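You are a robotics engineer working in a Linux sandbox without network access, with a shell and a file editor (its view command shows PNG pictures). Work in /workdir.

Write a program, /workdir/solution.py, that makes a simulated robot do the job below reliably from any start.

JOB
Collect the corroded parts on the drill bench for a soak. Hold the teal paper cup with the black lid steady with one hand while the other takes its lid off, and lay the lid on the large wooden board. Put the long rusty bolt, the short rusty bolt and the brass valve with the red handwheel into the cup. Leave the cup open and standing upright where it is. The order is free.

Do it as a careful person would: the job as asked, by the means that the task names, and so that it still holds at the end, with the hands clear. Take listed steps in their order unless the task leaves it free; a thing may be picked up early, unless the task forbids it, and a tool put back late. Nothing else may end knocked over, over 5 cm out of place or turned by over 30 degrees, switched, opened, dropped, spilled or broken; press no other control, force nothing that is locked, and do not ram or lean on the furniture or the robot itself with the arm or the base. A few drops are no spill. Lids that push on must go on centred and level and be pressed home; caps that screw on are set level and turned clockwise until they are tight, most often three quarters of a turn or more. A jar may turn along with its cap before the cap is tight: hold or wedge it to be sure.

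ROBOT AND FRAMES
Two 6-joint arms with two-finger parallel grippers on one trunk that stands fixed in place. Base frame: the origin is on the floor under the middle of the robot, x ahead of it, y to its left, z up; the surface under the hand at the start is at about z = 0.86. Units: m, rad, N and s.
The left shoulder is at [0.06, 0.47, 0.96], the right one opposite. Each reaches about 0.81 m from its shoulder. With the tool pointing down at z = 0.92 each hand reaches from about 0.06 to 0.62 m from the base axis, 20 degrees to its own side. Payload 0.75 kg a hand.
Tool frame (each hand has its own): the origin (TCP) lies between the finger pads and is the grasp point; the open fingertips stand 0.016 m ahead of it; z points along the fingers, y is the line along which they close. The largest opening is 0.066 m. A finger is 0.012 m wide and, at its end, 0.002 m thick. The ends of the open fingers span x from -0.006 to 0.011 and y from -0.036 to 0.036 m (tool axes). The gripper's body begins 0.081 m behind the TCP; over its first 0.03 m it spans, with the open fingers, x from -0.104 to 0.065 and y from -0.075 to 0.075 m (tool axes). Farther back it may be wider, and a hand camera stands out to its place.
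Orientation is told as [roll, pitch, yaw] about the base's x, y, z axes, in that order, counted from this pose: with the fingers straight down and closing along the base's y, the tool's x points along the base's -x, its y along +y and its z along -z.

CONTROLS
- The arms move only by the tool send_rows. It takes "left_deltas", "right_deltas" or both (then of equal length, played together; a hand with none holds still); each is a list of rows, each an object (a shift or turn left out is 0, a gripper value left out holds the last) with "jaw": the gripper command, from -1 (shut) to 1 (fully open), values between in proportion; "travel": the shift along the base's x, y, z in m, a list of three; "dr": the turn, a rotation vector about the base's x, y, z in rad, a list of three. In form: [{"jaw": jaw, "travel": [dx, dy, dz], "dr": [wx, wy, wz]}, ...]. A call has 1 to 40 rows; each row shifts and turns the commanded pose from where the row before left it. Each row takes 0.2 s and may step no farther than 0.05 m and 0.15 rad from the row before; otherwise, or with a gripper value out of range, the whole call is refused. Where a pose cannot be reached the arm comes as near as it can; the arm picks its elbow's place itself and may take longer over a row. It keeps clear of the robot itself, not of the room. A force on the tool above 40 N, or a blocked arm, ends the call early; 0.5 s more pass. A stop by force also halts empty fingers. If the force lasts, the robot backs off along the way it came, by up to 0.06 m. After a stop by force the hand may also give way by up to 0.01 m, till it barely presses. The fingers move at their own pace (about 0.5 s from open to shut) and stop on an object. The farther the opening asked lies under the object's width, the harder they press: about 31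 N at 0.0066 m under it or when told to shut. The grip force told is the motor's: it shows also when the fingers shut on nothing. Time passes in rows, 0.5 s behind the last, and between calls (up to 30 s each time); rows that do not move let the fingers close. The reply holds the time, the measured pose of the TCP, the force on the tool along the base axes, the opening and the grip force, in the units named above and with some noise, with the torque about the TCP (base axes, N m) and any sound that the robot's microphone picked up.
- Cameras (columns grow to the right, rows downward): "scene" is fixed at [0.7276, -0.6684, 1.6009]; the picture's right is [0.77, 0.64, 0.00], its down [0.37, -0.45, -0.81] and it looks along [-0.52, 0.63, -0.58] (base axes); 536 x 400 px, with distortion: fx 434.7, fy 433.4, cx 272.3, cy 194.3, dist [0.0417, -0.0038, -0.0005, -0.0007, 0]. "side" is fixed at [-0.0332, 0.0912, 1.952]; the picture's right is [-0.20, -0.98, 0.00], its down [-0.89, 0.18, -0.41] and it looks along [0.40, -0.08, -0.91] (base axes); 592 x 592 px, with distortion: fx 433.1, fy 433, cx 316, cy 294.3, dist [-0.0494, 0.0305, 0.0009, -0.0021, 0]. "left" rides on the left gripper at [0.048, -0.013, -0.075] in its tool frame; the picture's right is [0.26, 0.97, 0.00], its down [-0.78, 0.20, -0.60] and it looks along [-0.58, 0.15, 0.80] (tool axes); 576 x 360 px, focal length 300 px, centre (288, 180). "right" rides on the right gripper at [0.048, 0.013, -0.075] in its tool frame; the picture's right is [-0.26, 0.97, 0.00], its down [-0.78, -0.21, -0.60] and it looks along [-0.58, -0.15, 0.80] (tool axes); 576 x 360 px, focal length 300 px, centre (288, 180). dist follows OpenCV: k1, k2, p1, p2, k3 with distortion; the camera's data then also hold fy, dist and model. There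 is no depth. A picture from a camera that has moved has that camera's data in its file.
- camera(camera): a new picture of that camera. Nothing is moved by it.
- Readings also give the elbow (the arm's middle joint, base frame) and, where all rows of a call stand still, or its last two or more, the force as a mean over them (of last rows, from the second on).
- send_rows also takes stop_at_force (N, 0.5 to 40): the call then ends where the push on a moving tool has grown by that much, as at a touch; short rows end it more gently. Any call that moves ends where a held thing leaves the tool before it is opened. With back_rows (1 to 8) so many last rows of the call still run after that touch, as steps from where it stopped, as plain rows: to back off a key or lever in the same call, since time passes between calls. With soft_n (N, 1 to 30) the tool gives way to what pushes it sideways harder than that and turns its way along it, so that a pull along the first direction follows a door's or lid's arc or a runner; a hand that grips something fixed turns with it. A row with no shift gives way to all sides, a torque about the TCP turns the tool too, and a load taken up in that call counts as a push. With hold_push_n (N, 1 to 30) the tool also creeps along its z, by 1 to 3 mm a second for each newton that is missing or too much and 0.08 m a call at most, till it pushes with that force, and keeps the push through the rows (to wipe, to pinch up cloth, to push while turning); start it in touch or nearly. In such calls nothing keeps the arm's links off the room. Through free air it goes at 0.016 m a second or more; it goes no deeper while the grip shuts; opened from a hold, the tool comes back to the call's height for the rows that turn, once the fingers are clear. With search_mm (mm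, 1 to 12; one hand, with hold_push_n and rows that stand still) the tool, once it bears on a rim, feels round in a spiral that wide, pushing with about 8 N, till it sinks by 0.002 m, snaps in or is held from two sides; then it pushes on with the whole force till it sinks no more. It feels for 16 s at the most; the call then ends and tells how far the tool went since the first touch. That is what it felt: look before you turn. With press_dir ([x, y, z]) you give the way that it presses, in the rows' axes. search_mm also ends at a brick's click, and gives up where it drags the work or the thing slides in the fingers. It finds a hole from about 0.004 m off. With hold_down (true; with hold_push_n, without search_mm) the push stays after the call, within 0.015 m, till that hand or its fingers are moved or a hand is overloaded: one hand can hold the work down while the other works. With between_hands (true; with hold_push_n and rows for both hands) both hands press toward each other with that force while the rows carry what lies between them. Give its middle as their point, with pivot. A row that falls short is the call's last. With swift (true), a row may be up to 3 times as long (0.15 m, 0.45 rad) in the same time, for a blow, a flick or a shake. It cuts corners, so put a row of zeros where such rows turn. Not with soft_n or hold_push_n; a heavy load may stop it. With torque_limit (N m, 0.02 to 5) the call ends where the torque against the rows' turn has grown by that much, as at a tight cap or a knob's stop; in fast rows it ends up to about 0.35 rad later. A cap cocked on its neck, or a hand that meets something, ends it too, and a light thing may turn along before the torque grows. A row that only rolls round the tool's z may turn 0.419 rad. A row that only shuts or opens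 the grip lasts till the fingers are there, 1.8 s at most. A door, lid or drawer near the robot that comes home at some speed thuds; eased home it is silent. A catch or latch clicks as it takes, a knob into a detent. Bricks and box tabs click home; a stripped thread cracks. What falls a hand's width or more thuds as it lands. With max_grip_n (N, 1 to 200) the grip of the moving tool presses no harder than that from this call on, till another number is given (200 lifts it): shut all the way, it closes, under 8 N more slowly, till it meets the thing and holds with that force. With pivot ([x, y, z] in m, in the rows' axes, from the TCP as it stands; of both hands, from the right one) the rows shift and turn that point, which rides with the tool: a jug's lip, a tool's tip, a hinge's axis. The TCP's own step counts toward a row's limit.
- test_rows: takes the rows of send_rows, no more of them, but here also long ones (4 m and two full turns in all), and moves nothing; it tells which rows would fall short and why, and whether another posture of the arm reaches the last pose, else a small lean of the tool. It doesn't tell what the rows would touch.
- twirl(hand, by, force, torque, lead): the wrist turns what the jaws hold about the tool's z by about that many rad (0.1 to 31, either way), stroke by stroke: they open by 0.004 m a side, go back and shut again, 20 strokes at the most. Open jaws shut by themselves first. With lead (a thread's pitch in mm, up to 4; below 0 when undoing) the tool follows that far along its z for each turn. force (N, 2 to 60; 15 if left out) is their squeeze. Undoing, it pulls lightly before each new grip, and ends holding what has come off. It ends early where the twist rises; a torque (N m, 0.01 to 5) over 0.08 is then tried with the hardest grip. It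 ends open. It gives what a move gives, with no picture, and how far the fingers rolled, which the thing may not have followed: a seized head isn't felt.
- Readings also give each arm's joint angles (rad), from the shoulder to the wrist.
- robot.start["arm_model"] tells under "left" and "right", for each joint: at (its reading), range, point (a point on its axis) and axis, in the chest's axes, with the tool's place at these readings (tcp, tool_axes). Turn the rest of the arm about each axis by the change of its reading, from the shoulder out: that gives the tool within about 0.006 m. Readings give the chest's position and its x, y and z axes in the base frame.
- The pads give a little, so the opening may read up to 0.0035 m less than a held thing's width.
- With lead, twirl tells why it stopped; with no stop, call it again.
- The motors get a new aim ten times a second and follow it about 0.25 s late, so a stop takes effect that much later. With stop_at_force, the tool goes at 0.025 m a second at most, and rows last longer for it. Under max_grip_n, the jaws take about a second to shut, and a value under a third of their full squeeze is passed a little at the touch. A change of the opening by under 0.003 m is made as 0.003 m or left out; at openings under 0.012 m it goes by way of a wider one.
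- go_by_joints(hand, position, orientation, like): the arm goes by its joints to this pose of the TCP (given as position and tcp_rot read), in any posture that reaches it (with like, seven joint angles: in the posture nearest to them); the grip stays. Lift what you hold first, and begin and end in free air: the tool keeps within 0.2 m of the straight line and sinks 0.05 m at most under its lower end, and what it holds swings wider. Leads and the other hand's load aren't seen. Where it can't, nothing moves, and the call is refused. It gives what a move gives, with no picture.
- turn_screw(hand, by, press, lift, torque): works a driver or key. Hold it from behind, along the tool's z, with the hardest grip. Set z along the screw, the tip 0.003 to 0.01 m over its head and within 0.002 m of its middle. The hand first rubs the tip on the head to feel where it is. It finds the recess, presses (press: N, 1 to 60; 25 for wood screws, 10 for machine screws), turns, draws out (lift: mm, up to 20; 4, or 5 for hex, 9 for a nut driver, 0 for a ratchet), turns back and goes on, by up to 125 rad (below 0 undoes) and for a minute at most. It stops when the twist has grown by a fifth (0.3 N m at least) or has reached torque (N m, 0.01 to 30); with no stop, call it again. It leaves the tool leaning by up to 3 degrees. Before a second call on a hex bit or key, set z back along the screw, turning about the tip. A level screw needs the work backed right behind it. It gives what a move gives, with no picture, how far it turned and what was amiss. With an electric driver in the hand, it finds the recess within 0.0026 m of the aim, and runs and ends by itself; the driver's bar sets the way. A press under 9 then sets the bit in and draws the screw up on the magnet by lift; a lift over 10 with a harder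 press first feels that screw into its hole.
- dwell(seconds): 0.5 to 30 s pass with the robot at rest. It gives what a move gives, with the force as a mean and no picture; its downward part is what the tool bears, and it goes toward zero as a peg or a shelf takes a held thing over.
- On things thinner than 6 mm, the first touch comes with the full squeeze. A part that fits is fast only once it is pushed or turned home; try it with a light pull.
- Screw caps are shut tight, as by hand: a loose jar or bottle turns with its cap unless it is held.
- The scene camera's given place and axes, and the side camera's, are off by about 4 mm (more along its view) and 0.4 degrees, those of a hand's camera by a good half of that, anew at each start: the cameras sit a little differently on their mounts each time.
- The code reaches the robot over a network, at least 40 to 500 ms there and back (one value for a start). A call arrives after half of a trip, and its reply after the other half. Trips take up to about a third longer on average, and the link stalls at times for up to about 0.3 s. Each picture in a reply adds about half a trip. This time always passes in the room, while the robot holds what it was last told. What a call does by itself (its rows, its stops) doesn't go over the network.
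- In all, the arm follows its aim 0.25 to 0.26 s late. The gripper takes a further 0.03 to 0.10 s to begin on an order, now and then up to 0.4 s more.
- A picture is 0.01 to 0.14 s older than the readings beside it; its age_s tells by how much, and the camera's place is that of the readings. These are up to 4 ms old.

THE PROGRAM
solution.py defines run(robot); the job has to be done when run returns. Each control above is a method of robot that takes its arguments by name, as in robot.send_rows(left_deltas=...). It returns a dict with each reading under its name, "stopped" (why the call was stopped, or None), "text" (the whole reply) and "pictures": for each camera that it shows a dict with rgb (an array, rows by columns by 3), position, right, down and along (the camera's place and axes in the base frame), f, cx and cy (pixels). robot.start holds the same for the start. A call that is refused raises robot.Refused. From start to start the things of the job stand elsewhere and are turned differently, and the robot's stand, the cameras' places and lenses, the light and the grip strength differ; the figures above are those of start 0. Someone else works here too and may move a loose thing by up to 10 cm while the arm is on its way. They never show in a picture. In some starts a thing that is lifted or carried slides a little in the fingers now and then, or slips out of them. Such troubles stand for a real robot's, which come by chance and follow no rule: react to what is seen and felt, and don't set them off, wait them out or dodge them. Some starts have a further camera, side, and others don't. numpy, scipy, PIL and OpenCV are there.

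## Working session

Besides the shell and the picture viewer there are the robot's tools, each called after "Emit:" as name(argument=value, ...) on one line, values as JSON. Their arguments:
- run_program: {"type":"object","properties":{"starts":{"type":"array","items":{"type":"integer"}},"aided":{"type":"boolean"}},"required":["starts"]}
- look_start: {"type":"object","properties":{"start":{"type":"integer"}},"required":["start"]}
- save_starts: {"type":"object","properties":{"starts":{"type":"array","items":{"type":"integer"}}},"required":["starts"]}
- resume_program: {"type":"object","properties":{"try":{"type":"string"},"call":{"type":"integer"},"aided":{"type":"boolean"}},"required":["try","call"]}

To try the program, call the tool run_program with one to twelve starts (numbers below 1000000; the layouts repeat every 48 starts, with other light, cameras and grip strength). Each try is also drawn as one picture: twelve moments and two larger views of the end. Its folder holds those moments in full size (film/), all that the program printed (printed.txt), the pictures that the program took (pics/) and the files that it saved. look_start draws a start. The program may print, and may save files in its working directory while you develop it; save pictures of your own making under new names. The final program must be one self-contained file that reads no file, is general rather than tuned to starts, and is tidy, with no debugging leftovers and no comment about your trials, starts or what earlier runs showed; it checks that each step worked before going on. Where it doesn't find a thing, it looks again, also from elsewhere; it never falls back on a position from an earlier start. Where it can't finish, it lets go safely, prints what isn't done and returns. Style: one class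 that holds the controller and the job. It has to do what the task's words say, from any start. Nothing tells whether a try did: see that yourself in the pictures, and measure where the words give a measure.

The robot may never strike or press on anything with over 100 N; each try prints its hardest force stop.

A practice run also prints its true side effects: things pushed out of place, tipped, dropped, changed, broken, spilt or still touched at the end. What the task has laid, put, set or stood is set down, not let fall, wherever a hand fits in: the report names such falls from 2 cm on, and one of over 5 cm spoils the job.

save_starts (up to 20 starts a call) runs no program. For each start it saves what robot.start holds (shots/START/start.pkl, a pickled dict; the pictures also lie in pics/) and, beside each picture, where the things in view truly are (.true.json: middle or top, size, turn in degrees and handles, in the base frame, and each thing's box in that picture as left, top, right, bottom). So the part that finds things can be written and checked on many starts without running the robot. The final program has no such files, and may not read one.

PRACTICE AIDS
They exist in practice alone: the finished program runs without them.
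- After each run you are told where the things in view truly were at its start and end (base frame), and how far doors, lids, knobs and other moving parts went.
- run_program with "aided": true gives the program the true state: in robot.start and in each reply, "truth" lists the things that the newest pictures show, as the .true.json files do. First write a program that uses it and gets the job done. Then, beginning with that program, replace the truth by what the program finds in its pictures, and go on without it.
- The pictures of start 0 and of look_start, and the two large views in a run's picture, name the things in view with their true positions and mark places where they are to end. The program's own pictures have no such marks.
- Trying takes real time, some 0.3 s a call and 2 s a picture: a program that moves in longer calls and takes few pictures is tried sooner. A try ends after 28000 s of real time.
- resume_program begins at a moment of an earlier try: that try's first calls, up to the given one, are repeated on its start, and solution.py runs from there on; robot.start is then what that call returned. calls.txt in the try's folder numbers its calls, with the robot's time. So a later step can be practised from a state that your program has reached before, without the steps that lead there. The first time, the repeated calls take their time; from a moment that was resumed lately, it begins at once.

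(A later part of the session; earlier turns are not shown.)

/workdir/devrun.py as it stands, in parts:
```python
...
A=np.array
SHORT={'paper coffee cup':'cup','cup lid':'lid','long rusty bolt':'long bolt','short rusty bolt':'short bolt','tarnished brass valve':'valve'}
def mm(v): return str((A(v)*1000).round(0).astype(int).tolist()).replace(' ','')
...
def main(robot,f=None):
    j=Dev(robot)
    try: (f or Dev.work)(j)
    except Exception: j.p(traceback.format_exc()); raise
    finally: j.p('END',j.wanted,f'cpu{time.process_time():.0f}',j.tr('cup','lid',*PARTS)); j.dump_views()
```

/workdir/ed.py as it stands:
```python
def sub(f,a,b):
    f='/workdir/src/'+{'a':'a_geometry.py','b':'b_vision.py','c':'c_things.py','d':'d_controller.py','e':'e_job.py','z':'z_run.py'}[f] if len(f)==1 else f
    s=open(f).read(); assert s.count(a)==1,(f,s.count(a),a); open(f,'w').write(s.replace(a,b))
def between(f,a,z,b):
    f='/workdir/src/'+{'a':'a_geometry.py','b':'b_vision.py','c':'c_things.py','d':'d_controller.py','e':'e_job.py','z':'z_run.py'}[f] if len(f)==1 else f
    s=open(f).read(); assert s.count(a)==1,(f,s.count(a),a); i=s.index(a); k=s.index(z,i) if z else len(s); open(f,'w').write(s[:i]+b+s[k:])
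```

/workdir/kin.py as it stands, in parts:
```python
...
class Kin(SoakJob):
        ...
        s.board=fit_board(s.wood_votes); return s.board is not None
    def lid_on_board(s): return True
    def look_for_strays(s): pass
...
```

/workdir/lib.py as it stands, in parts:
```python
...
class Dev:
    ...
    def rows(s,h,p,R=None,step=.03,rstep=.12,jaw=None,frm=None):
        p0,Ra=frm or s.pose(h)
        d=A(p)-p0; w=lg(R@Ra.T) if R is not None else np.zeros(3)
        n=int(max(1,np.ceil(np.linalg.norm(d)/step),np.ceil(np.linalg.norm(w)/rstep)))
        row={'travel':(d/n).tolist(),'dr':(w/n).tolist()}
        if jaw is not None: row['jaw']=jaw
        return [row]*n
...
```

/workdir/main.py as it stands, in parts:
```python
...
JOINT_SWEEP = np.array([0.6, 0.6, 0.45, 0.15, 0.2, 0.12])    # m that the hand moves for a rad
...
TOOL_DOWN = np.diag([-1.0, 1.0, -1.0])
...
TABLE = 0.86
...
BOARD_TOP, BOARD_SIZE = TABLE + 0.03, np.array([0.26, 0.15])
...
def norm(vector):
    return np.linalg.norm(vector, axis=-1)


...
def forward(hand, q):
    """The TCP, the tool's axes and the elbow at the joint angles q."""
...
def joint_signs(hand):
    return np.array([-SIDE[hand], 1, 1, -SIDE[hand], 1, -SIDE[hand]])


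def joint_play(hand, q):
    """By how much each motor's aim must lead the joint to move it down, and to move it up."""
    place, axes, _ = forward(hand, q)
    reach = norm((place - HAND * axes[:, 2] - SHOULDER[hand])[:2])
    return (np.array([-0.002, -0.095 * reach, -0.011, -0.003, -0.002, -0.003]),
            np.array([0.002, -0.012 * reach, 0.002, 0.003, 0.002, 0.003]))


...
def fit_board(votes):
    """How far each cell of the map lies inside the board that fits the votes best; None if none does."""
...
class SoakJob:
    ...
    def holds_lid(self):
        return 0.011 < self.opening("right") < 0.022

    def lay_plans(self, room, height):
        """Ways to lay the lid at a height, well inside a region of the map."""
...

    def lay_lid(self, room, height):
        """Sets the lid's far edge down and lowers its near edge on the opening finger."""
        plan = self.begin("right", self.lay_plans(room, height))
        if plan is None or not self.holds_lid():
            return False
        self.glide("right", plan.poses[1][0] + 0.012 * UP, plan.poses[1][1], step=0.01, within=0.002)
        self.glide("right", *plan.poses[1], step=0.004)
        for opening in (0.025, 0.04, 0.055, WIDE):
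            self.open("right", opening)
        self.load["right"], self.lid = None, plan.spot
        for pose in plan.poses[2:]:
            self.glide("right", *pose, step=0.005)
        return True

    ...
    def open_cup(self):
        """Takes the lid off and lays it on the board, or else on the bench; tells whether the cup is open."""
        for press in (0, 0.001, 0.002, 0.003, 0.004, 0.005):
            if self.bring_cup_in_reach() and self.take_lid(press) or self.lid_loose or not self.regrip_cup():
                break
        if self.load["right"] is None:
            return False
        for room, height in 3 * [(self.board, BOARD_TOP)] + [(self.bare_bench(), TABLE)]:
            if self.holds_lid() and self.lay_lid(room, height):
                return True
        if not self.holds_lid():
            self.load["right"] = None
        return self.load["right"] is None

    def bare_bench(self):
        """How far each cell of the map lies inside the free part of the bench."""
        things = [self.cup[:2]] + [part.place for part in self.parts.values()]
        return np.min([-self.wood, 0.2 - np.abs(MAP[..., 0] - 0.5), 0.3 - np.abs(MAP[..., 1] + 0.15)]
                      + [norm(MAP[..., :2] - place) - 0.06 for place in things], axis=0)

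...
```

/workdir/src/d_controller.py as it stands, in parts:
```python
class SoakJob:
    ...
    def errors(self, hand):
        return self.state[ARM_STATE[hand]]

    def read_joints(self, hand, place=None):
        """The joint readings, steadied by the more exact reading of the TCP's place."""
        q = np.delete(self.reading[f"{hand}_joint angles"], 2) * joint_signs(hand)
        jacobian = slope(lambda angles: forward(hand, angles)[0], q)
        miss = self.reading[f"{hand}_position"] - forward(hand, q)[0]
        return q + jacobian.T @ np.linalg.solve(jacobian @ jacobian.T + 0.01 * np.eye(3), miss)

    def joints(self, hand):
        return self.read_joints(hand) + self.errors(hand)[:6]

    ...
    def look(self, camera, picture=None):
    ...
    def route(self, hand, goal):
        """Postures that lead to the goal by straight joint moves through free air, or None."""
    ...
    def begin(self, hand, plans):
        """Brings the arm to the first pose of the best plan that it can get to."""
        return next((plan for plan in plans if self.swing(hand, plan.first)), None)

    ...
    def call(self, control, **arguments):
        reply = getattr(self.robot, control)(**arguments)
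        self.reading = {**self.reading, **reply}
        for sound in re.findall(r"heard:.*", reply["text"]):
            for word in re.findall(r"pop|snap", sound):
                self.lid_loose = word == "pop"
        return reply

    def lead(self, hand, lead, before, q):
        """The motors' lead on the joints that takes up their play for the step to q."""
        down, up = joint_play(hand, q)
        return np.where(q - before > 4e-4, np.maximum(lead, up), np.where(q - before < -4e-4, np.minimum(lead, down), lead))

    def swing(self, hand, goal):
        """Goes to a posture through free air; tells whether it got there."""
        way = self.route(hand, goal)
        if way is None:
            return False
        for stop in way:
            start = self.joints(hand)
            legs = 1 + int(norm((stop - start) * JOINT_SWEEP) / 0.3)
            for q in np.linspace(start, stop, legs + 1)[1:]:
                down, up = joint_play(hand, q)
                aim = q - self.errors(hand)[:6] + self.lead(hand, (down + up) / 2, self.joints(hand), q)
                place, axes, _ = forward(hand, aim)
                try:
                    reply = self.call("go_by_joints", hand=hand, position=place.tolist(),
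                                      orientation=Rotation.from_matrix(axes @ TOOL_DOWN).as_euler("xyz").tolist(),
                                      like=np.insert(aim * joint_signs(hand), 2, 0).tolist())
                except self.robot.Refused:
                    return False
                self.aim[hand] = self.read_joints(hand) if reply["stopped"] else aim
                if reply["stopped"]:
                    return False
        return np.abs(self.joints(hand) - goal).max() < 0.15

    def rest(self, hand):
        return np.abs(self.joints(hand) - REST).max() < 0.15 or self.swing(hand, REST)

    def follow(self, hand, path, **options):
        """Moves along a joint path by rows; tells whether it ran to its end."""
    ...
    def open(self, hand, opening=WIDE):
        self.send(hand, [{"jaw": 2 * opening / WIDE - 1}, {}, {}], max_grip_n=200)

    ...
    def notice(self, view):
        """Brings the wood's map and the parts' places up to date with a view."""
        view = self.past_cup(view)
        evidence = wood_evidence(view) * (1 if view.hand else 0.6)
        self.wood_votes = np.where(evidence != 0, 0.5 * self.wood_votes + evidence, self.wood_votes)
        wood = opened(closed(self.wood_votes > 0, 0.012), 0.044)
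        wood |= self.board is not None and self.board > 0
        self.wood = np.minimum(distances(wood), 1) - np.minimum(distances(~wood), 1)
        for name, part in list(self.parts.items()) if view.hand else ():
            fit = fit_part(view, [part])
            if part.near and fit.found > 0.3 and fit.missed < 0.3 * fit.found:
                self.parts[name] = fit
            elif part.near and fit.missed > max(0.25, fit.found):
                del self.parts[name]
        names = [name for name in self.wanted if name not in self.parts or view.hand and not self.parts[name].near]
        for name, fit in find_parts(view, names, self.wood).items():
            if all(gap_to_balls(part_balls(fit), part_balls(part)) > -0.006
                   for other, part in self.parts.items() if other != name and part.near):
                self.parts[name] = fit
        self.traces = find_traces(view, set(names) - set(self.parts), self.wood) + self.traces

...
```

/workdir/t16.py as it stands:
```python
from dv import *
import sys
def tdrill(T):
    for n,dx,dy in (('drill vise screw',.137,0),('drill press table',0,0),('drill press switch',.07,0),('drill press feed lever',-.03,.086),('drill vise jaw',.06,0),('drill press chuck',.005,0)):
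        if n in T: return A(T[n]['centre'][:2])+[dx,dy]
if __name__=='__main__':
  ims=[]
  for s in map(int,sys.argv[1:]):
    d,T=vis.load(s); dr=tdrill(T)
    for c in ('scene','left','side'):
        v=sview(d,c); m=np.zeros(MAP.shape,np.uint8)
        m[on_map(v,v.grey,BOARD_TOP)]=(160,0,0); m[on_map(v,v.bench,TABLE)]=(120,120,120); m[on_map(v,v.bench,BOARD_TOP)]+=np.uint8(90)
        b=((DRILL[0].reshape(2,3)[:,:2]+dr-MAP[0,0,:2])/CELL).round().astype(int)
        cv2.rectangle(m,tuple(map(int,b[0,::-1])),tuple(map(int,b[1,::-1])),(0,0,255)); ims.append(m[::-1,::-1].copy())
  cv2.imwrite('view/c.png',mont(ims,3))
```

```bash
cd /workdir && cat runs/038*/log.txt | cut -c1-420; cut -c1-150 k0.txt | grep -v "^The job"
```

```text
121   168  sight left True False 1.0 [521,122,941] [0.4 0.5] cup[513,125,941]y135t0
121   168 <release_cup() None from 117 cup[513,125,941]y135t0 lid[641,-51,898]y104t0
126   175 <rest(left) True from 121 
131   183  notice right w0.076 l:[7,-3]-0d f0.91m0.06b0.09c0.55
136   188  notice right w0.076 l:[5,-6]-0d f0.87m0.10b0.04c0.38
142   196  closed r [284,135,879] F [1. 4. 7.] op 0.0109 32.6 cup[513,125,941]y135t0 long bolt[302,169,868]y-129t2
144   201 <pick(right,long bolt) {end=3.14 roll=0.00 tilt=0.50 lean=0.00} from 126 cup[513,125,941]y135t0 long bolt[268,119,946]y-130t3
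144   201 [array([ 47.,  43.,  42.,  53.,  27., 126.]), array([  57.,   40.,   46.,  -43.,   20., -136.]), array([  47.,   43.,   42., -127.,  -27.,  -54.]), array([ 57.,  40.,  46., 137., -20.,  44.])]
147   206 ARRIVED
147   206 REFUSED go_by_joints it found no way there; nothing moved [ 47.  43.  42.  53.  27. 126.] [ 68.  33.  52. -19.  45. -62.]
147   206 REFUSED go_by_joints it found no way there; nothing moved [ 47.  43.  42.  53.  27. 126.] [  61.   30.   45.  -23.   34. -100.]
147   206 REFUSED go_by_joints it found no way there; nothing moved [ 47.  43.  42.  53.  27. 126.] [  61.   30.   45.  -23.   34. -156.]
147   206 REFUSED go_by_joints it found no way there; nothing moved [ 47.  43.  42.  53.  27. 126.] [  61.   34.   35.  -23.   34. -156.]
147   206 REFUSED go_by_joints it found no way there; nothing moved [ 47.  43.  42.  53.  27. 126.] [  61.   43.   35.  -23.   34. -156.]
147   206 END ['long bolt', 'short bolt', 'valve'] cpu5 cup[513,125,941]y135t0 lid[641,-51,898]y104t0 long bolt[500,139,1091]y-111t105 short bolt[278,-57,868]y-37t4 valve[411,-89,888]y-140t0
0 t20 d11.5 w0.080 [] h-26 t82 l:r0.2 s:r0.2 v:r0.2 rel
1 t19 d12.6 w0.076 [] noroute-l h-19 t88 l:r0.5E s:r0.2 v:r0.2 rel
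2 t18 d12.1 w0.076 [] h-27 t74 l:r0.2 s:r0.2 v:r0.2 rel
3 t15 d11.3 w0.080 [] h-30 t74 l:r0.2E s:r0.2 v:r0.2 rel
4 t12 d11.7 w0.080 [] h-38 t45 l:r0.2 s:r0.2 v:r0.2 rel
5 t13 d11.7 w0.076 [] h-22 t54 l:r0.2E s:r0.2 v:r0.2 rel
6 t12 d10.8 w0.080 [] h-23 t81 l:r0.2E s:r0.2 v:r0.2 rel
7 t14 d11.3 w0.076 [] h-39 t43 l:r0.2 s:r0.2 v:r0.2 rel
8 t14 d12.0 w0.080 [] h-27 t55 l:r0.2 s:r0.2 v:r0.2 rel
9 t13 d11.3 w0.076 [] h-26 t55 l:r0.5E s:r0.5E v:r0.2 rel
10 t10 d10.8 w0.076 [] h-27 moveTrue[ 0.01 -0.16] t75 l:r0.2LE s:r0.2E v:r0.2 h-27 moveTrue[-0.01  0.16] rel
11 t17 d11.3 w0.080 [] h-30 t45 l:r0.2 s:r0.2 v:r0.2L rel
12 t14 d11.0 w0.080 [] h-31 t75 l:r0.2 s:r0.2 v:r0.2 rel
13 t13 d10.7 w0.076 [] h-37 t38 l:r0.0 s:r0.2 v:r0.2 rel
14 t13 d11.0 w0.080 [] h-21 t79 l:r0.2 s:r0.2R v:r0.2 rel
15 t14 d10.6 w0.076 [] h-28 t72 l:r0.2E s:r0.2E v:r0.2 rel
16 t20 d11.6 w0.076 [] h-28 t73 l:r0.2 s:r0.2 v:r0.2 rel
17 t11 d13.9 w0.079 [] h-1 moveTrue[-0.04 -0.18] t78 rel l:r0.5E s:r0.2 v:r0.2 h-38 moveTrue[0.04 0.18] rel
18 t16 d11.7 w0.080 [] h-33 t67 l:r0.2 s:r0.2 v:r0.2 rel
19 t16 d12.3 w0.080 [] h-29 t74 l:r0.0 s:r0.2 v:r0.2 rel
20 t15 d11.6 w0.080 [] h-33 moveTrue[-0.01 -0.04] t75 l:r0.2E s:r0.2 v:r0.2 h-33 moveTrue[0.01 0.04] rel
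21 t13 d10.9 w0.076 [] h-36 t44 l:r0.2 s:r0.2 v:r0.2 rel
22 t13 d10.5 w0.080 [] h-26 t80 l:r0.2E s:r0.2 v:r0.2 rel
23 t14 d10.7 w0.080 [] h-34 t67 l:r0.2 s:r0.2 v:r0.2 rel
24 t13 d13.2 w0.078 [] h-30 t71 l:r0.2E s:r0.2 rel v:l0.8 rel
25 t15 d12.6 w0.076 [] h-34 t68 l:r0.2 s:r0.2 v:r0.2 rel
26 t14 d12.3 w0.080 [] h-2 moveTrue[-0.03 -0.11] t87 l:r0.2E s:r0.2 v:r0.2 h-2 moveTrue[0.03 0.11] rel
27 t14 d11.3 w0.080 [] h-39 t44 l:r0.2 s:r0.2 v:r0.2 rel
29 t12 d11.9 w0.080 [] h-37 t42 l:r0.2 s:r0.2E v:r0.2 rel
30 t16 d11.3 w0.080 [] h-35 t46 l:r0.2E s:r0.0 v:r0.2 rel
31 t17 d10.6 w0.080 [] h-28 t47 l:r0.5E s:r0.2 v:r0.2 rel
32 t16 d12.0 w0.076 [] h-28 moveTrue[ 0.03 -0.11] t75 l:r0.5LE s:r0.2E v:r0.2 h-28 moveTrue[-0.03  0.11] rel
33 t14 d11.5 w0.076 [] h-35 t73 l:r0.2 s:r0.2 v:r0.2 rel
34 t13 d11.0 w0.076 [] h-27 t48 l:r0.2 s:r0.2 v:r0.2 rel
35 t13 d10.8 w0.075 [] h-30 t72 l:r0.2L s:r0.5 v:r0.2 rel
36 t17 d11.0 w0.076 [] h-33 t42 l:r0.5E s:r0.2 v:r0.2 rel
37 t11 d17.6 w0.080 [] h-25 moveTrue[-0.05 -0.18] t42 rel l:l0.5E rel s:l0.2ER noroute-l rel v:r0.2 h-23 moveTrue[0.05 0.18] rel
38 t16 d11.4 w0.080 [] h-24 t55 l:r0.2 s:r0.2E v:r0.2 rel
39 t12 d11.2 w0.076 [] h-23 moveTrue[-0.06 -0.15] t82 l:r0.5 s:r0.2E v:r0.2 h-23 moveTrue[0.06 0.15] rel
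40 t15 d10.7 w0.079 [] h-37 t45 l:r0.2E s:r0.2E v:r0.2 rel
41 t15 d12.0 w0.078 [] h-26 t80 l:r0.2 s:r0.2 v:r0.2 rel
42 t18 d11.5 w0.076 [] h-26 t75 l:r0.2 s:r0.2 v:r0.2 rel
43 t17 d12.3 w0.076 [] h-32 t71 l:r0.0 s:r0.2 v:r0.2 rel
44 t12 d13.0 w0.076 [] h-39 moveTrue[-0.02 -0.05] t47 l:r0.2L s:r0.2E v:r0.2 h-39 moveTrue[0.02 0.05] rel
45 t16 d11.4 w0.076 [] h-34 t48 l:r0.2 s:r0.2 v:r0.2 rel
46 t15 d12.9 w0.080 [] h-24 t81 l:r0.2E s:r0.2 v:r0.2 rel
47 t16 d11.9 w0.080 [] h-21 t86 l:r0.2 s:r0.2 v:r0.2 rel
```

```bash
cd /workdir && python3 - <<'E'
from ed import *
between('d','    def swing(self','    def rest(self','''    def swing(self, hand, goal):
        """Goes to a posture through free air; tells whether it got there."""
        way = self.route(hand, goal)
        for stop in way or ():
            start = self.joints(hand)
            legs = 1 + int(norm((stop - start) * JOINT_SWEEP) / 0.3)
            if not all(self.go_by_joints(hand, q) for q in np.linspace(start, stop, legs + 1)[1:]):
                return False
        return way is not None and np.abs(self.joints(hand) - goal).max() < 0.15

    def go_by_joints(self, hand, q):
        """One straight move of the joints; if the robot refuses it with a load, it is made by rows."""
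        start, (down, up) = self.joints(hand), joint_play(hand, q)
        aim = q - self.errors(hand)[:6] + self.lead(hand, (down + up) / 2, start, q)
        place, axes, _ = forward(hand, aim)
        try:
            reply = self.call("go_by_joints", hand=hand, position=place.tolist(),
                              orientation=Rotation.from_matrix(axes @ TOOL_DOWN).as_euler("xyz").tolist(),
                              like=np.insert(aim * joint_signs(hand), 2, 0).tolist())
        except self.robot.Refused:
            path = np.linspace(start, q, 2 + int(np.abs(q - start).max() / 0.08))
            return np.abs(path[:, 4]).min() > 0.12 and self.follow(hand, path[1:])
        self.aim[hand] = self.read_joints(hand) if reply["stopped"] else aim
        return not reply["stopped"]

''')
open('src/d_controller.py','a').write('''
    def board_stays(self):
        """Looks whether the board still lies where it did, and fits it anew if not."""
        for camera in self.cameras + ["right"]:
            self.notice(self.look(camera))
        board = fit_board(self.wood_votes)
        if board is None or np.abs(board - self.board)[self.board > 0].max() < 0.025:
            return True
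        self.board = board
        return False
''')
sub('d','0.5 * self.wood_votes + evidence','0.35 * self.wood_votes + evidence')
sub('e','''    def lay_lid(self, room, height):
        """Sets the lid's far edge down and lowers its near edge on the opening finger."""
        plan = self.begin("right", self.lay_plans(room, height))
        if plan is None or not self.holds_lid():
''','''    def lay_lid(self, height):
        """Sets the lid's far edge down and lowers its near edge on the opening finger."""
        plan = self.begin("right", self.lay_plans(self.board if height == BOARD_TOP else self.bare_bench(), height))
        if plan is None or not (self.board_stays() and self.holds_lid()):
''')
sub('e','''        for room, height in 3 * [(self.board, BOARD_TOP)] + [(self.bare_bench(), TABLE)]:
            if self.holds_lid() and self.lay_lid(room, height):''','''        for height in 4 * [BOARD_TOP] + 2 * [TABLE]:
            if self.holds_lid() and self.lay_lid(height):''')
sub('kin.py','''    def lid_on_board(s)''','''    def board_stays(s): return True
    def lid_on_board(s)''')
E
sed -i "s/'cup lid':'lid',/'cup lid':'lid','oak board':'board',/" devrun.py
cat > solution.py <<'E'
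import sys; sys.path.insert(0,'/workdir')
import devrun
def run(robot): devrun.main(robot)
E
cat > lg.sh <<'E'
#!/bin/bash
# lg.sh N [pattern-to-drop]: the last N logs from 'prepare' on
for r in $(ls -d runs/* | tail -$1); do echo "== $r: $(tail -1 $r/printed.txt)"; grep -E "NOTE|REFUSED|False  |LOST" $r/log.txt | awk -v n=$(grep -m1 '<prepare' $r/log.txt | awk '{print $1}') '$1<n' | cut -c1-150; sed -n '/<prepare/,$p' $r/log.txt | grep -vE "${2:-<rest|<look_at|notice [a-z]* w0.[0-9]*$|sight [a-z]* True False|<collect|drill|<survey\(\[\]|<release|<open_cup|<leave|<prepare|closed l|<regrip}" | sed -E 's/ f[01]\.[0-9]+m[01]\.[0-9]+b[01]\.[0-9]+c[01]\.[0-9]+//g; s/ w0\.[0-9]+//; s/,\{end[^}]*\}//; s/ from [0-9]+//; s/  +/ /g' | cut -c1-${W:-170}; done
E
python3 kin.py 3 | tail -1
```

```text
3 t20 d11.3 w0.080 [] h-30 t74 l:r0.2E s:r0.2 v:r0.2 rel
```

Emit:
run_program(starts=[100,101,102,103], aided=true)

```text
start 100: the program ran to its end; ended at 302 s after 178 calls; force stops 0; side effects: none; picture: runs/039_start100/film.png
truly, at the start (base frame, m): paper coffee cup middle [0.474, 0.148, 0.941], turned -112.0 degrees; long rusty bolt middle [0.367, -0.056, 0.868], turned -7.0 degrees; short rusty bolt middle [0.332, -0.148, 0.868], turned 113.0 degrees; tarnished brass valve middle [0.34, -0.31, 0.888], turned 99.0 degrees; drill vise screw middle [0.453, 0.455, 1.07], turned to -0.0 degrees (shut 0.0, open 2520.0); drill vise jaw middle [0.53, 0.455, 1.069], slid to -0.0 (shut 0.0, open 0.028); drill press switch middle [0.52, 0.455, 1.331], turned to -0.0 degrees (shut 0.0, open 50.0); drill press chuck middle [0.585, 0.455, 1.212], turned to 0.0 degrees (shut 0.0, open 360.0); drill press table middle [0.59, 0.455, 1.041], slid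 to 0.06 (shut 0.0, open 0.08); drill press quill middle [0.585, 0.455, 1.303], slid to -0.0 (shut 0.0, open 0.07); pine block middle [0.499, -0.4, 0.875], turned 0.0 degrees; drill press feed lever middle [0.62, 0.369, 1.33], turned to -0.0 degrees (shut 0.0, open 160.0); cup lid middle [0.474, 0.148, 1.032], turned -112.0 degrees; table crank middle [0.72, 0.383, 1.068], turned to -0.0 degrees (shut -2160.0, open 720.0)
truly, at the end (base frame, m): paper coffee cup middle [0.477, 0.148, 0.941], turned -110.0 degrees; long rusty bolt middle [0.475, 0.149, 0.916], turned -45.0 degrees; short rusty bolt middle [0.505, 0.132, 0.99], turned 160.0 degrees; tarnished brass valve middle [0.485, 0.148, 0.996], turned -22.0 degrees; drill vise screw middle [0.453, 0.455, 1.07], turned to -0.0 degrees (shut 0.0, open 2520.0); drill press switch middle [0.52, 0.455, 1.331], turned to -0.0 degrees (shut 0.0, open 50.0); drill vise jaw middle [0.53, 0.455, 1.069], slid to -0.0 (shut 0.0, open 0.028); drill press chuck middle [0.585, 0.455, 1.212], turned to 0.0 degrees (shut 0.0, open 360.0); drill press quill middle [0.585, 0.455, 1.303], slid to -0.0 (shut 0.0, open 0.07); drill press table middle [0.59, 0.455, 1.041], slid to 0.06 (shut 0.0, open 0.08); pine block middle [0.499, -0.4, 0.875], turned 0.0 degrees; drill press feed lever middle [0.62, 0.369, 1.33], turned to -0.0 degrees (shut 0.0, open 160.0)
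truly, parts that move: drill vise screw turns from 0 (shut) to 2520 (open) degrees: -0 at the start, -0 to -0 on the way, -0 at the end; drill vise jaw slides from 0 (shut) to 28 (open) mm: -0 at the start, -0 to -0 on the way, -0 at the end; drill press switch turns from 0 (shut) to 50 (open) degrees: -0 at the start, -0 to -0 on the way, -0 at the end; drill press chuck turns from 0 (shut) to 360 (open) degrees: 0 at the start, 0 to 0 on the way, 0 at the end; drill press table slides from 0 (shut) to 80 (open) mm: 60 at the start, 60 to 60 on the way, 60 at the end; drill press quill slides from 0 (shut) to 70 (open) mm: -0 at the start, -0 to -0 on the way, -0 at the end; drill press feed lever turns from 0 (shut) to 160 (open) degrees: -0 at the start, -0 to -0 on the way, -0 at the end; table crank turns from -2160 (shut) to 720 (open) degrees: -0 at the start, -0 to -0 on the way, -0 at the end
The job is done.

start 101: the program ran to its end; ended at 316 s after 192 calls; force stops 0; side effects: none; picture: runs/039_start101/film.png
truly, at the start (base frame, m): paper coffee cup middle [0.284, 0.193, 0.941], turned 22.0 degrees; long rusty bolt middle [0.351, 0.054, 0.868], turned -60.0 degrees; short rusty bolt middle [0.303, -0.092, 0.868], turned 115.0 degrees; tarnished brass valve middle [0.393, -0.179, 0.888], turned 115.0 degrees; cup lid middle [0.284, 0.193, 1.032], turned 22.0 degrees; drill vise screw middle [0.403, 0.505, 1.07], turned to -0.0 degrees (shut 0.0, open 2520.0); drill press switch middle [0.47, 0.505, 1.331], turned to -0.0 degrees (shut 0.0, open 50.0); drill press feed lever middle [0.57, 0.419, 1.33], turned to -0.0 degrees (shut 0.0, open 160.0); drill vise jaw middle [0.48, 0.505, 1.069], slid to -0.0 (shut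 0.0, open 0.028); drill press chuck middle [0.535, 0.505, 1.212], turned to 0.0 degrees (shut 0.0, open 360.0); pine block middle [0.5, -0.297, 0.875], turned 0.0 degrees; drill press quill middle [0.535, 0.505, 1.303], slid to -0.0 (shut 0.0, open 0.07); drill press table middle [0.54, 0.505, 1.041], slid to 0.06 (shut 0.0, open 0.08)
truly, at the end (base frame, m): paper coffee cup middle [0.286, 0.19, 0.941], turned 24.0 degrees; tarnished brass valve middle [0.278, 0.195, 0.971], turned -172.0 degrees; drill vise screw middle [0.403, 0.505, 1.07], turned to -0.0 degrees (shut 0.0, open 2520.0); drill press switch middle [0.47, 0.505, 1.331], turned to -0.0 degrees (shut 0.0, open 50.0); drill vise jaw middle [0.48, 0.505, 1.069], slid to -0.0 (shut 0.0, open 0.028); drill press chuck middle [0.535, 0.505, 1.212], turned to 0.0 degrees (shut 0.0, open 360.0); drill press quill middle [0.535, 0.505, 1.303], slid to -0.0 (shut 0.0, open 0.07); drill press table middle [0.54, 0.505, 1.041], slid to 0.06 (shut 0.0, open 0.08); drill press feed lever middle [0.57, 0.419, 1.33], turned to -0.0 degrees (shut 0.0, open 160.0)
truly, parts that move: drill vise screw turns from 0 (shut) to 2520 (open) degrees: -0 at the start, -0 to -0 on the way, -0 at the end; drill press switch turns from 0 (shut) to 50 (open) degrees: -0 at the start, -0 to -0 on the way, -0 at the end; drill press feed lever turns from 0 (shut) to 160 (open) degrees: -0 at the start, -0 to -0 on the way, -0 at the end; drill vise jaw slides from 0 (shut) to 28 (open) mm: -0 at the start, -0 to -0 on the way, -0 at the end; drill press chuck turns from 0 (shut) to 360 (open) degrees: 0 at the start, 0 to 0 on the way, 0 at the end; drill press quill slides from 0 (shut) to 70 (open) mm: -0 at the start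, -0 to -0 on the way, -0 at the end; drill press table slides from 0 (shut) to 80 (open) mm: 60 at the start, 60 to 60 on the way, 60 at the end; table crank turns from -2160 (shut) to 720 (open) degrees: -0 at the start, -0 to -0 on the way, -0 at the end
The job is done.

start 102: the program ran to its end; ended at 321 s after 225 calls; force stops 0; side effects: none; picture: runs/039_start102/film.png
truly, at the start (base frame, m): paper coffee cup middle [0.383, 0.197, 0.941], turned 81.0 degrees; long rusty bolt middle [0.412, 0.029, 0.868], turned -146.0 degrees; short rusty bolt middle [0.445, -0.244, 0.868], turned 69.0 degrees; tarnished brass valve middle [0.554, -0.187, 0.888], turned 105.0 degrees; drill vise screw middle [0.453, 0.555, 1.07], turned to -0.0 degrees (shut 0.0, open 2520.0); drill vise jaw middle [0.53, 0.555, 1.069], slid to -0.0 (shut 0.0, open 0.028); drill press chuck middle [0.585, 0.555, 1.212], turned to 0.0 degrees (shut 0.0, open 360.0); cup lid middle [0.383, 0.197, 1.032], turned 81.0 degrees; drill press table middle [0.59, 0.555, 1.041], slid to 0.06 (shut 0.0, open 0.08); drill press feed lever middle [0.62, 0.469, 1.33], turned to -0.0 degrees (shut 0.0, open 160.0); pine block middle [0.55, -0.331, 0.875], turned 0.0 degrees; table crank middle [0.72, 0.483, 1.068], turned to -0.0 degrees (shut -2160.0, open 720.0)
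truly, at the end (base frame, m): paper coffee cup middle [0.385, 0.194, 0.941], turned 81.0 degrees; long rusty bolt middle [0.364, 0.205, 0.921], turned -180.0 degrees; short rusty bolt middle [0.384, 0.189, 0.9], turned 172.0 degrees; tarnished brass valve middle [0.385, 0.198, 0.922], turned -101.0 degrees; drill vise screw middle [0.453, 0.555, 1.07], turned to -0.0 degrees (shut 0.0, open 2520.0); drill vise jaw middle [0.53, 0.555, 1.069], slid to -0.0 (shut 0.0, open 0.028); drill press chuck middle [0.585, 0.555, 1.212], turned to 0.0 degrees (shut 0.0, open 360.0); drill press table middle [0.59, 0.555, 1.041], slid to 0.06 (shut 0.0, open 0.08); drill press feed lever middle [0.62, 0.469, 1.33], turned to -0.0 degrees (shut 0.0, open 160.0)
truly, parts that move: drill vise screw turns from 0 (shut) to 2520 (open) degrees: -0 at the start, -0 to -0 on the way, -0 at the end; drill vise jaw slides from 0 (shut) to 28 (open) mm: -0 at the start, -0 to -0 on the way, -0 at the end; drill press chuck turns from 0 (shut) to 360 (open) degrees: 0 at the start, 0 to 0 on the way, 0 at the end; drill press table slides from 0 (shut) to 80 (open) mm: 60 at the start, 60 to 60 on the way, 60 at the end; drill press feed lever turns from 0 (shut) to 160 (open) degrees: -0 at the start, -0 to -0 on the way, -0 at the end; table crank turns from -2160 (shut) to 720 (open) degrees: -0 at the start, -0 to -0 on the way, -0 at the end; belt cover turns from 0 (shut) to 100 (open) degrees: -0 at the start, -0 to -0 on the way, -0 at the end
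Not done, or not seen to be: laying the lid on the board

start 103: the program ran to its end; ended at 432 s after 284 calls; force stops 1, the hardest at 40 N; side effects: brass valve on the floor; picture: runs/039_start103/film.png
truly, at the start (base frame, m): paper coffee cup middle [0.453, 0.087, 0.941], turned -113.0 degrees; long rusty bolt middle [0.363, -0.188, 0.868], turned -47.0 degrees; short rusty bolt middle [0.439, -0.362, 0.868], turned 164.0 degrees; tarnished brass valve middle [0.324, -0.388, 0.888], turned 122.0 degrees; drill vise screw middle [0.453, 0.455, 1.07], turned to -0.0 degrees (shut 0.0, open 2520.0); drill vise jaw middle [0.53, 0.455, 1.069], slid to -0.0 (shut 0.0, open 0.028); drill press switch middle [0.52, 0.455, 1.331], turned to -0.0 degrees (shut 0.0, open 50.0); drill press table middle [0.59, 0.455, 1.041], slid to 0.06 (shut 0.0, open 0.08); cup lid middle [0.453, 0.087, 1.032], turned -113.0 degrees; drill press feed lever middle [0.62, 0.369, 1.33], turned to -0.0 degrees (shut 0.0, open 160.0); table crank middle [0.72, 0.383, 1.068], turned to -0.0 degrees (shut -2160.0, open 720.0)
truly, at the end (base frame, m): paper coffee cup middle [0.453, 0.088, 0.941], turned -114.0 degrees; long rusty bolt middle [0.457, 0.089, 0.917], turned -144.0 degrees; short rusty bolt middle [0.458, 0.071, 0.905], turned 120.0 degrees; drill vise screw middle [0.453, 0.455, 1.07], turned to -0.0 degrees (shut 0.0, open 2520.0); drill press switch middle [0.52, 0.455, 1.331], turned to -0.0 degrees (shut 0.0, open 50.0); drill vise jaw middle [0.53, 0.455, 1.069], slid to -0.0 (shut 0.0, open 0.028); drill press table middle [0.59, 0.455, 1.041], slid to 0.06 (shut 0.0, open 0.08); drill press feed lever middle [0.62, 0.369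, 1.33], turned to -0.0 degrees (shut 0.0, open 160.0)
truly, parts that move: drill vise screw turns from 0 (shut) to 2520 (open) degrees: -0 at the start, -0 to -0 on the way, -0 at the end; drill vise jaw slides from 0 (shut) to 28 (open) mm: -0 at the start, -0 to -0 on the way, -0 at the end; drill press switch turns from 0 (shut) to 50 (open) degrees: -0 at the start, -0 to -0 on the way, -0 at the end; drill press table slides from 0 (shut) to 80 (open) mm: 60 at the start, 60 to 60 on the way, 60 at the end; drill press feed lever turns from 0 (shut) to 160 (open) degrees: -0 at the start, -0 to -0 on the way, -0 at the end; table crank turns from -2160 (shut) to 720 (open) degrees: -0 at the start, -0 to -0 on the way, -0 at the end; drill press chuck turns from 0 (shut) to 360 (open) degrees: 0 at the start, 0 to 0 on the way, 0 at the end; belt cover turns from 0 (shut) to 100 (open) degrees: -0 at the start, -0 to -0 on the way, -0 at the end
Not done, or not seen to be: putting the valve into the cup
```

```bash
cd /workdir && ./lg.sh 4
```

```text
== runs/039_start100: The job is done.
 59 94 <hold_cup() True cup[475,148,941]y-111t0 lid[475,148,1032]y-111t0
 70 110 NOTE send_rows ['heard: pop']
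 76 122 closed r [465,126,1057] F [-1. -1. 3.] op 0.0156 8.5 cup[476,148,941]y-111t0 lid[485,171,1046]y-114t12
 77 124 <take_lid(0) True cup[476,148,941]y-111t0 lid[481,162,1084]y-114t12
 90 147 <lay_lid(0.89) True cup[477,148,941]y-111t0 lid[603,-102,898]y-170t0
 95 160 notice right l:[-6,2]1d s:[-5,2]-1d v:[-8,10]-2d
 98 164 notice right l:[-7,1]-0d s:[-5,2]-1d
104 173 closed r [326,-49,878] F [-2. 2. 12.] op 0.0194 33.1 cup[477,148,941]y-111t0 long bolt[367,-55,868]y-8t3
106 178 <pick(right,long bolt) {end=0.00 roll=0.00 tilt=0.25 lean=0.00} cup[477,148,941]y-111t0 long bolt[334,-70,953]y-8t3
108 182 REFUSED go_by_joints it found no way there; nothing moved [ 56. 35. 60. 105. -10. 35.] [ 52. 41. 47. 73. 21. 102.]
116 199 <put_in_cup(right,long bolt) True cup[478,147,941]y-111t1 long bolt[473,152,918]y-43t81
121 210 notice right s:[-2,-2]-1d
123 213 notice right s:[-3,-3]0d
126 219 closed r [337,-169,878] F [-2. -3. 8.] op 0.0192 33.6 cup[477,147,941]y-111t0 short bolt[333,-148,868]y112t4
128 223 <pick(right,short bolt) {end=0.00 roll=0.00 tilt=0.25 lean=0.00} cup[477,147,941]y-111t0 short bolt[331,-182,953]y112t14
138 240 <put_in_cup(right,short bolt) True cup[476,147,941]y-111t1 short bolt[506,135,992]y153t86
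143 248 notice right v:[-5,1]-2d
145 251 notice right v:[-4,2]1d
148 257 closed r [334,-283,878] F [ 8. 6. 13.] op 0.03 32.6 cup[476,147,941]y-111t0 valve[342,-311,888]y97t0
150 262 <pick(right,valve) {end=3.14 roll=0.00 tilt=0.25 lean=0.00} cup[476,147,941]y-111t0 valve[321,-298,975]y97t1
159 277 <put_in_cup(right,valve) True cup[478,147,942]y-110t1 valve[486,147,1000]y-25t90
164 283 <look_for_strays() None cup[477,148,941]y-110t0 valve[483,148,999]y-24t90
166 284 <lid_on_board() True cup[477,148,941]y-110t0 valve[483,148,999]y-24t90
177 302 END [] cpu41 cup[477,148,941]y-110t0 lid[603,-102,898]y-170t0 long bolt[475,149,916]y-45t77 short bolt[505,132,990]y160t86 valve[485,148,996]y-22t90
== runs/039_start101: The job is done.
 64 96 <hold_cup() True cup[285,193,941]y23t0 lid[285,193,1032]y23t0
 78 116 NOTE send_rows ['heard: pop']
 84 127 closed r [284,174,1053] F [-1. -5. 2.] op 0.0155 8.2 cup[285,191,941]y23t0 lid[286,213,1045]y25t12
 85 130 <take_lid(0) True cup[285,191,941]y23t0 lid[285,202,1084]y25t12
 86 133 REFUSED go_by_joints it found no way there; nothing moved [ 63. 20. 72. -97. -25. 2.] [ 49. 24. 90. -82. 26. 2.]
 86 133 REFUSED go_by_joints it found no way there; nothing moved [ 63. 20. 72. -97. -25. 2.] [ 48. 25. 87. -80. 26. -1.]
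 86 133 REFUSED go_by_joints it found no way there; nothing moved [ 63. 20. 72. -97. -25. 2.] [ 47. 27. 85. -77. 26. -4.]
 91 136 notice right l:[26,-20]-5d
101 156 <lay_lid(0.89) True cup[285,191,941]y23t0 lid[543,-50,898]y-7t0
105 170 notice right l:[2,4]0d
106 172 <pick(right,long bolt) None cup[285,191,941]y23t0 long bolt[351,54,868]y-60t3
109 182 notice right l:[1,5]0d
111 184 notice right l:[2,4]0d
117 194 closed r [370,29,878] F [ -5. -10. 4.] op 0.011 28.1 cup[285,191,941]y23t0 long bolt[351,54,868]y-61t2
119 198 <pick(right,long bolt) {end=3.14 roll=0.00 tilt=0.25 lean=0.00} cup[285,191,941]y23t0 long bolt[352,20,954]y-60t2
127 215 <put_in_cup(right,long bolt) True cup[286,191,941]y24t1 long bolt[292,185,919]y-31t102
132 223 notice right s:[5,2]1d
135 227 notice right s:[5,2]1d
138 233 closed r [316,-108,878] F [ 4. -0. 12.] op 0.0194 28.6 cup[286,191,941]y24t0 short bolt[303,-92,868]y114t4
140 237 <pick(right,short bolt) {end=0.00 roll=0.00 tilt=0.25 lean=0.00} cup[286,191,941]y24t0 short bolt[303,-128,952]y114t11
148 253 <put_in_cup(right,short bolt) True cup[286,191,941]y24t0 short bolt[291,193,902]y-70t117
153 262 notice right v:[5,8]-1d
155 265 notice right v:[5,7]-2d
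158 271 closed r [388,-148,878] F [0. 2. 7.] op 0.0298 28.0 cup[285,191,941]y24t0 valve[394,-179,888]y113t0
160 275 <pick(right,valve) {end=0.00 roll=0.00 tilt=0.25 lean=0.00} cup[286,190,941]y24t0 valve[373,-171,976]y113t0
170 292 <put_in_cup(right,valve) True cup[286,191,941]y24t0 valve[282,196,975]y126t86
174 295 <look_for_strays() None cup[286,191,941]y24t0 valve[281,196,975]y134t87
176 297 <lid_on_board() True cup[286,191,941]y24t0 valve[281,195,975]y138t87
189 316 END [] cpu49 cup[286,190,941]y24t0 lid[543,-50,898]y-7t0 long bolt[289,184,918]y-30t104 short bolt[291,192,901]y-67t119 valve[278,195,971]y-172t91
== runs/039_start102: Not done, or not seen to be: laying the lid on the board
 62 86 <hold_cup() True cup[384,195,941]y81t0 lid[384,195,1032]y81t0
 82 112 NOTE send_rows ['heard: pop']
 84 115 NOTE send_rows ['heard: snap']
 85 117 <take_lid(0) False cup[386,196,942]y81t1 lid[387,199,1032]y82t2
 99 135 NOTE send_rows ['heard: pop']
105 146 closed r [378,172,1054] F [ -5. -11. 3.] op 0.0154 8.5 cup[385,194,941]y81t0 lid[384,191,1049]y77t12
106 149 <take_lid(0.001) True cup[385,194,941]y81t0 lid[383,181,1087]y76t13
106 149 REFUSED go_by_joints it found no way there; nothing moved [ 57. 36. 60. -107. -25. 12.] [ 47. 32. 71. -60. 26. -18.]
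106 149 REFUSED go_by_joints it found no way there; nothing moved [ 57. 36. 60. -107. -25. 12.] [ 46. 37. 68. -57. 26. -22.]
106 149 REFUSED go_by_joints it found no way there; nothing moved [ 57. 36. 60. -107. -25. 12.] [ 45. 39. 64. -54. 27. -25.]
106 149 REFUSED go_by_joints it found no way there; nothing moved [ 57. 36. 60. -107. -25. 12.] [ 44. 41. 60. -51. 28. -28.]
106 149 <lay_lid(0.89) False cup[385,194,941]y81t0 lid[383,181,1087]y76t13
106 149 REFUSED go_by_joints it found no way there; nothing moved [ 57. 36. 60. -107. -25. 12.] [ 47. 32. 71. -60. 26. -18.]
106 149 REFUSED go_by_joints it found no way there; nothing moved [ 57. 36. 60. -107. -25. 12.] [ 46. 37. 68. -57. 26. -22.]
106 149 REFUSED go_by_joints it found no way there; nothing moved [ 57. 36. 60. -107. -25. 12.] [ 45. 39. 64. -54. 27. -25.]
106 149 REFUSED go_by_joints it found no way there; nothing moved [ 57. 36. 60. -107. -25. 12.] [ 44. 41. 60. -51. 28. -28.]
106 149 <lay_lid(0.89) False cup[385,194,941]y81t0 lid[383,181,1087]y76t13
106 149 REFUSED go_by_joints it found no way there; nothing moved [ 57. 36. 60. -107. -25. 12.] [ 47. 32. 71. -60. 26. -18.]
106 149 REFUSED go_by_joints it found no way there; nothing moved [ 57. 36. 60. -107. -25. 12.] [ 46. 37. 68. -57. 26. -22.]
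106 149 REFUSED go_by_joints it found no way there; nothing moved [ 57. 36. 60. -107. -25. 12.] [ 45. 39. 64. -54. 27. -25.]
106 149 REFUSED go_by_joints it found no way there; nothing moved [ 57. 36. 60. -107. -25. 12.] [ 44. 41. 60. -51. 28. -28.]
106 149 <lay_lid(0.89) False cup[385,194,941]y81t0 lid[383,181,1087]y76t13
106 149 REFUSED go_by_joints it found no way there; nothing moved [ 57. 36. 60. -107. -25. 12.] [ 47. 32. 71. -60. 26. -18.]
106 149 REFUSED go_by_joints it found no way there; nothing moved [ 57. 36. 60. -107. -25. 12.] [ 46. 37. 68. -57. 26. -22.]
106 149 REFUSED go_by_joints it found no way there; nothing moved [ 57. 36. 60. -107. -25. 12.] [ 45. 39. 64. -54. 27. -25.]
106 149 REFUSED go_by_joints it found no way there; nothing moved [ 57. 36. 60. -107. -25. 12.] [ 44. 41. 60. -51. 28. -28.]
106 149 <lay_lid(0.89) False cup[385,194,941]y81t0 lid[383,181,1087]y76t13
121 177 <lay_lid(0.86) True cup[385,194,941]y81t0 lid[370,-124,868]y20t0
127 190 notice right l:[0,1]1d
130 194 notice right l:[-3,-1]1d
136 203 closed r [383,9,878] F [ 3. 5. 13.] op 0.0108 32.6 cup[385,194,941]y81t0 long bolt[413,28,868]y-145t3
138 207 <pick(right,long bolt) {end=3.14 roll=0.00 tilt=0.25 lean=0.00} cup[385,194,941]y81t0 long bolt[382,0,955]y-145t3
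147 223 <put_in_cup(right,long bolt) True cup[385,194,941]y81t0 long bolt[374,200,920]y-125t90
152 232 notice right s:[1,-1]1d
155 236 notice right s:[1,0]1d
158 242 closed r [439,-262,878] F [-1. -1. 11.] op 0.0108 32.8 cup[385,194,941]y81t0 short bolt[444,-245,868]y70t3
160 246 <pick(right,short bolt) {end=0.00 roll=0.00 tilt=0.25 lean=0.00} cup[385,194,941]y81t0 short bolt[422,-275,957]y69t3
167 257 NOTE send_rows ['heard: thud']
168 259 <put_in_cup(right,short bolt) True cup[385,194,941]y81t0 short bolt[385,187,901]y175t92
172 268 notice right v:[1,1]1d
174 270 notice right v:[1,1]-1d
177 276 closed r [562,-213,878] F [10. 2. 11.] op 0.03 32.9 cup[385,194,941]y81t0 valve[553,-187,888]y104t0
179 280 <pick(right,valve) {end=0.00 roll=0.00 tilt=0.25 lean=0.00} cup[385,194,941]y81t0 valve[542,-216,974]y104t1
189 296 <put_in_cup(right,valve) True cup[385,194,941]y81t0 valve[386,197,930]y-111t85
194 301 <look_for_strays() None cup[385,194,941]y81t0 valve[386,197,926]y-113t85
197 304 <lid_on_board() False cup[385,194,941]y81t0 valve[386,197,925]y-114t85
209 321 END [] cpu41 cup[385,194,941]y81t0 lid[370,-124,868]y20t0 long bolt[364,205,921]y-180t95 short bolt[384,189,900]y172t80 valve[385,198,922]y-101t85
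== runs/039_start103: Not done, or not seen to be: putting the valve into the cup
 53 84 sight left True True 1.0 [445,72,947] [0.6 2.7] cup[453,87,941]y-113t0
 56 87 sight left True True 1.0 [455,85,940] [ 0. -0.] cup[453,87,941]y-113t0
 67 103 <hold_cup() True cup[454,88,943]y-113t0 lid[454,88,1034]y-113t0
 85 126 NOTE send_rows ['heard: pop']
 91 137 closed r [448,67,1053] F [ -7. -11. 1.] op 0.0156 8.6 cup[456,88,950]y-112t2 lid[465,107,1043]y-112t12
 92 140 <take_lid(0) True cup[456,88,951]y-113t2 lid[460,98,1081]y-112t13
107 163 <lay_lid(0.89) True cup[455,87,952]y-113t2 lid[592,-99,898]y-159t0
112 178 notice right l:[0,-1]0d s:[4,0]-1d
114 180 notice right l:[1,-1]0d s:[3,2]-1d
120 189 closed r [342,-162,878] F [-7. -9. 10.] op 0.0109 32.9 cup[455,87,953]y-113t2 long bolt[363,-185,868]y-47t3
122 194 <pick(right,long bolt) {end=0.00 roll=0.00 tilt=0.25 lean=0.00} cup[455,87,953]y-113t2 long bolt[333,-182,954]y-47t3
135 214 <put_in_cup(right,long bolt) True cup[457,85,947]y-112t3 long bolt[427,71,1041]y69t112
141 224 notice right s:[5,-3]2d
146 230 notice right s:[6,-3]0d
149 236 closed r [463,-368,877] F [ 6. 0. 10.] op 0.0109 32.7 cup[457,85,950]y-112t2 short bolt[442,-361,868]y164t4
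151 240 <pick(right,short bolt) {end=0.00 roll=0.00 tilt=0.25 lean=0.00} cup[457,85,950]y-112t2 short bolt[446,-375,956]y164t4
154 245 REFUSED go_by_joints it found no way there; nothing moved [ 33. 24. 72. -69. 13. -105.] [ 44. 29. 68. -102. -26. -79.]
154 245 REFUSED go_by_joints it found no way there; nothing moved [ 33. 24. 72. -69. 13. -105.] [38. 20. 69. 7. 21. -2.]
155 251 REFUSED go_by_joints it found no way there; nothing moved [40. 23. 70. 2. 20. -1.] [ 44. 18. 68. 78. 27. 101.]
162 267 <put_in_cup(right,short bolt) True cup[454,84,948]y-112t1 short bolt[454,53,999]y79t91
167 276 notice right v:[2,0]-1d
168 278 <pick(right,valve) None cup[455,84,949]y-112t1 valve[334,-440,888]y121t0
171 282 notice right v:[2,-2]2d
175 287 notice right v:[2,-1]-1d
179 294 closed r [324,-418,878] F [-2. 0. 3.] op 0.0296 32.7 cup[455,84,949]y-112t1 valve[335,-441,889]y120t1
181 299 <pick(right,valve) {end=3.14 roll=0.00 tilt=0.25 lean=0.00} cup[455,84,949]y-112t1 valve[307,-430,962]y119t30
194 320 <put_in_cup(right,valve) False cup[459,89,945]y-112t5 valve[475,117,1060]y-108t155
195 322 NOTE go_by_joints stopped (right hand): the force on the tool passed [] [454,76,1180] [ 48. 27. 61. 64. 25. 111.] [-12.3, -11.4, -6.9]
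195 322 <put_back(right,valve) None cup[459,89,945]y-112t5 valve[460,101,1153]y-110t161
214 348 notice right v:[5,-9]-5d r1
214 348 <survey(['valve'],[336,-440]) True 
217 361 NOTE send_rows ['heard: thud']
222 366 notice right v:LOST
223 369 <pick(right,valve) None cup[459,89,944]y-111t6 valve[360,-384,21]y22t60
261 407 <survey(['valve'],[322,-290]) False 
266 411 <look_for_strays() None cup[459,88,944]y-111t6 valve[360,-384,21]y22t60
268 413 <lid_on_board() True cup[459,88,944]y-111t6 valve[360,-384,21]y22t60
273 420 NOTE send_rows ['heard: thud']
281 432 END ['valve'] cpu72 cup[453,88,941]y-114t0 lid[592,-99,898]y-159t0 long bolt[457,89,917]y-144t106 short bolt[458,71,905]y120t90 valve[360,-384,21]y22t60
```

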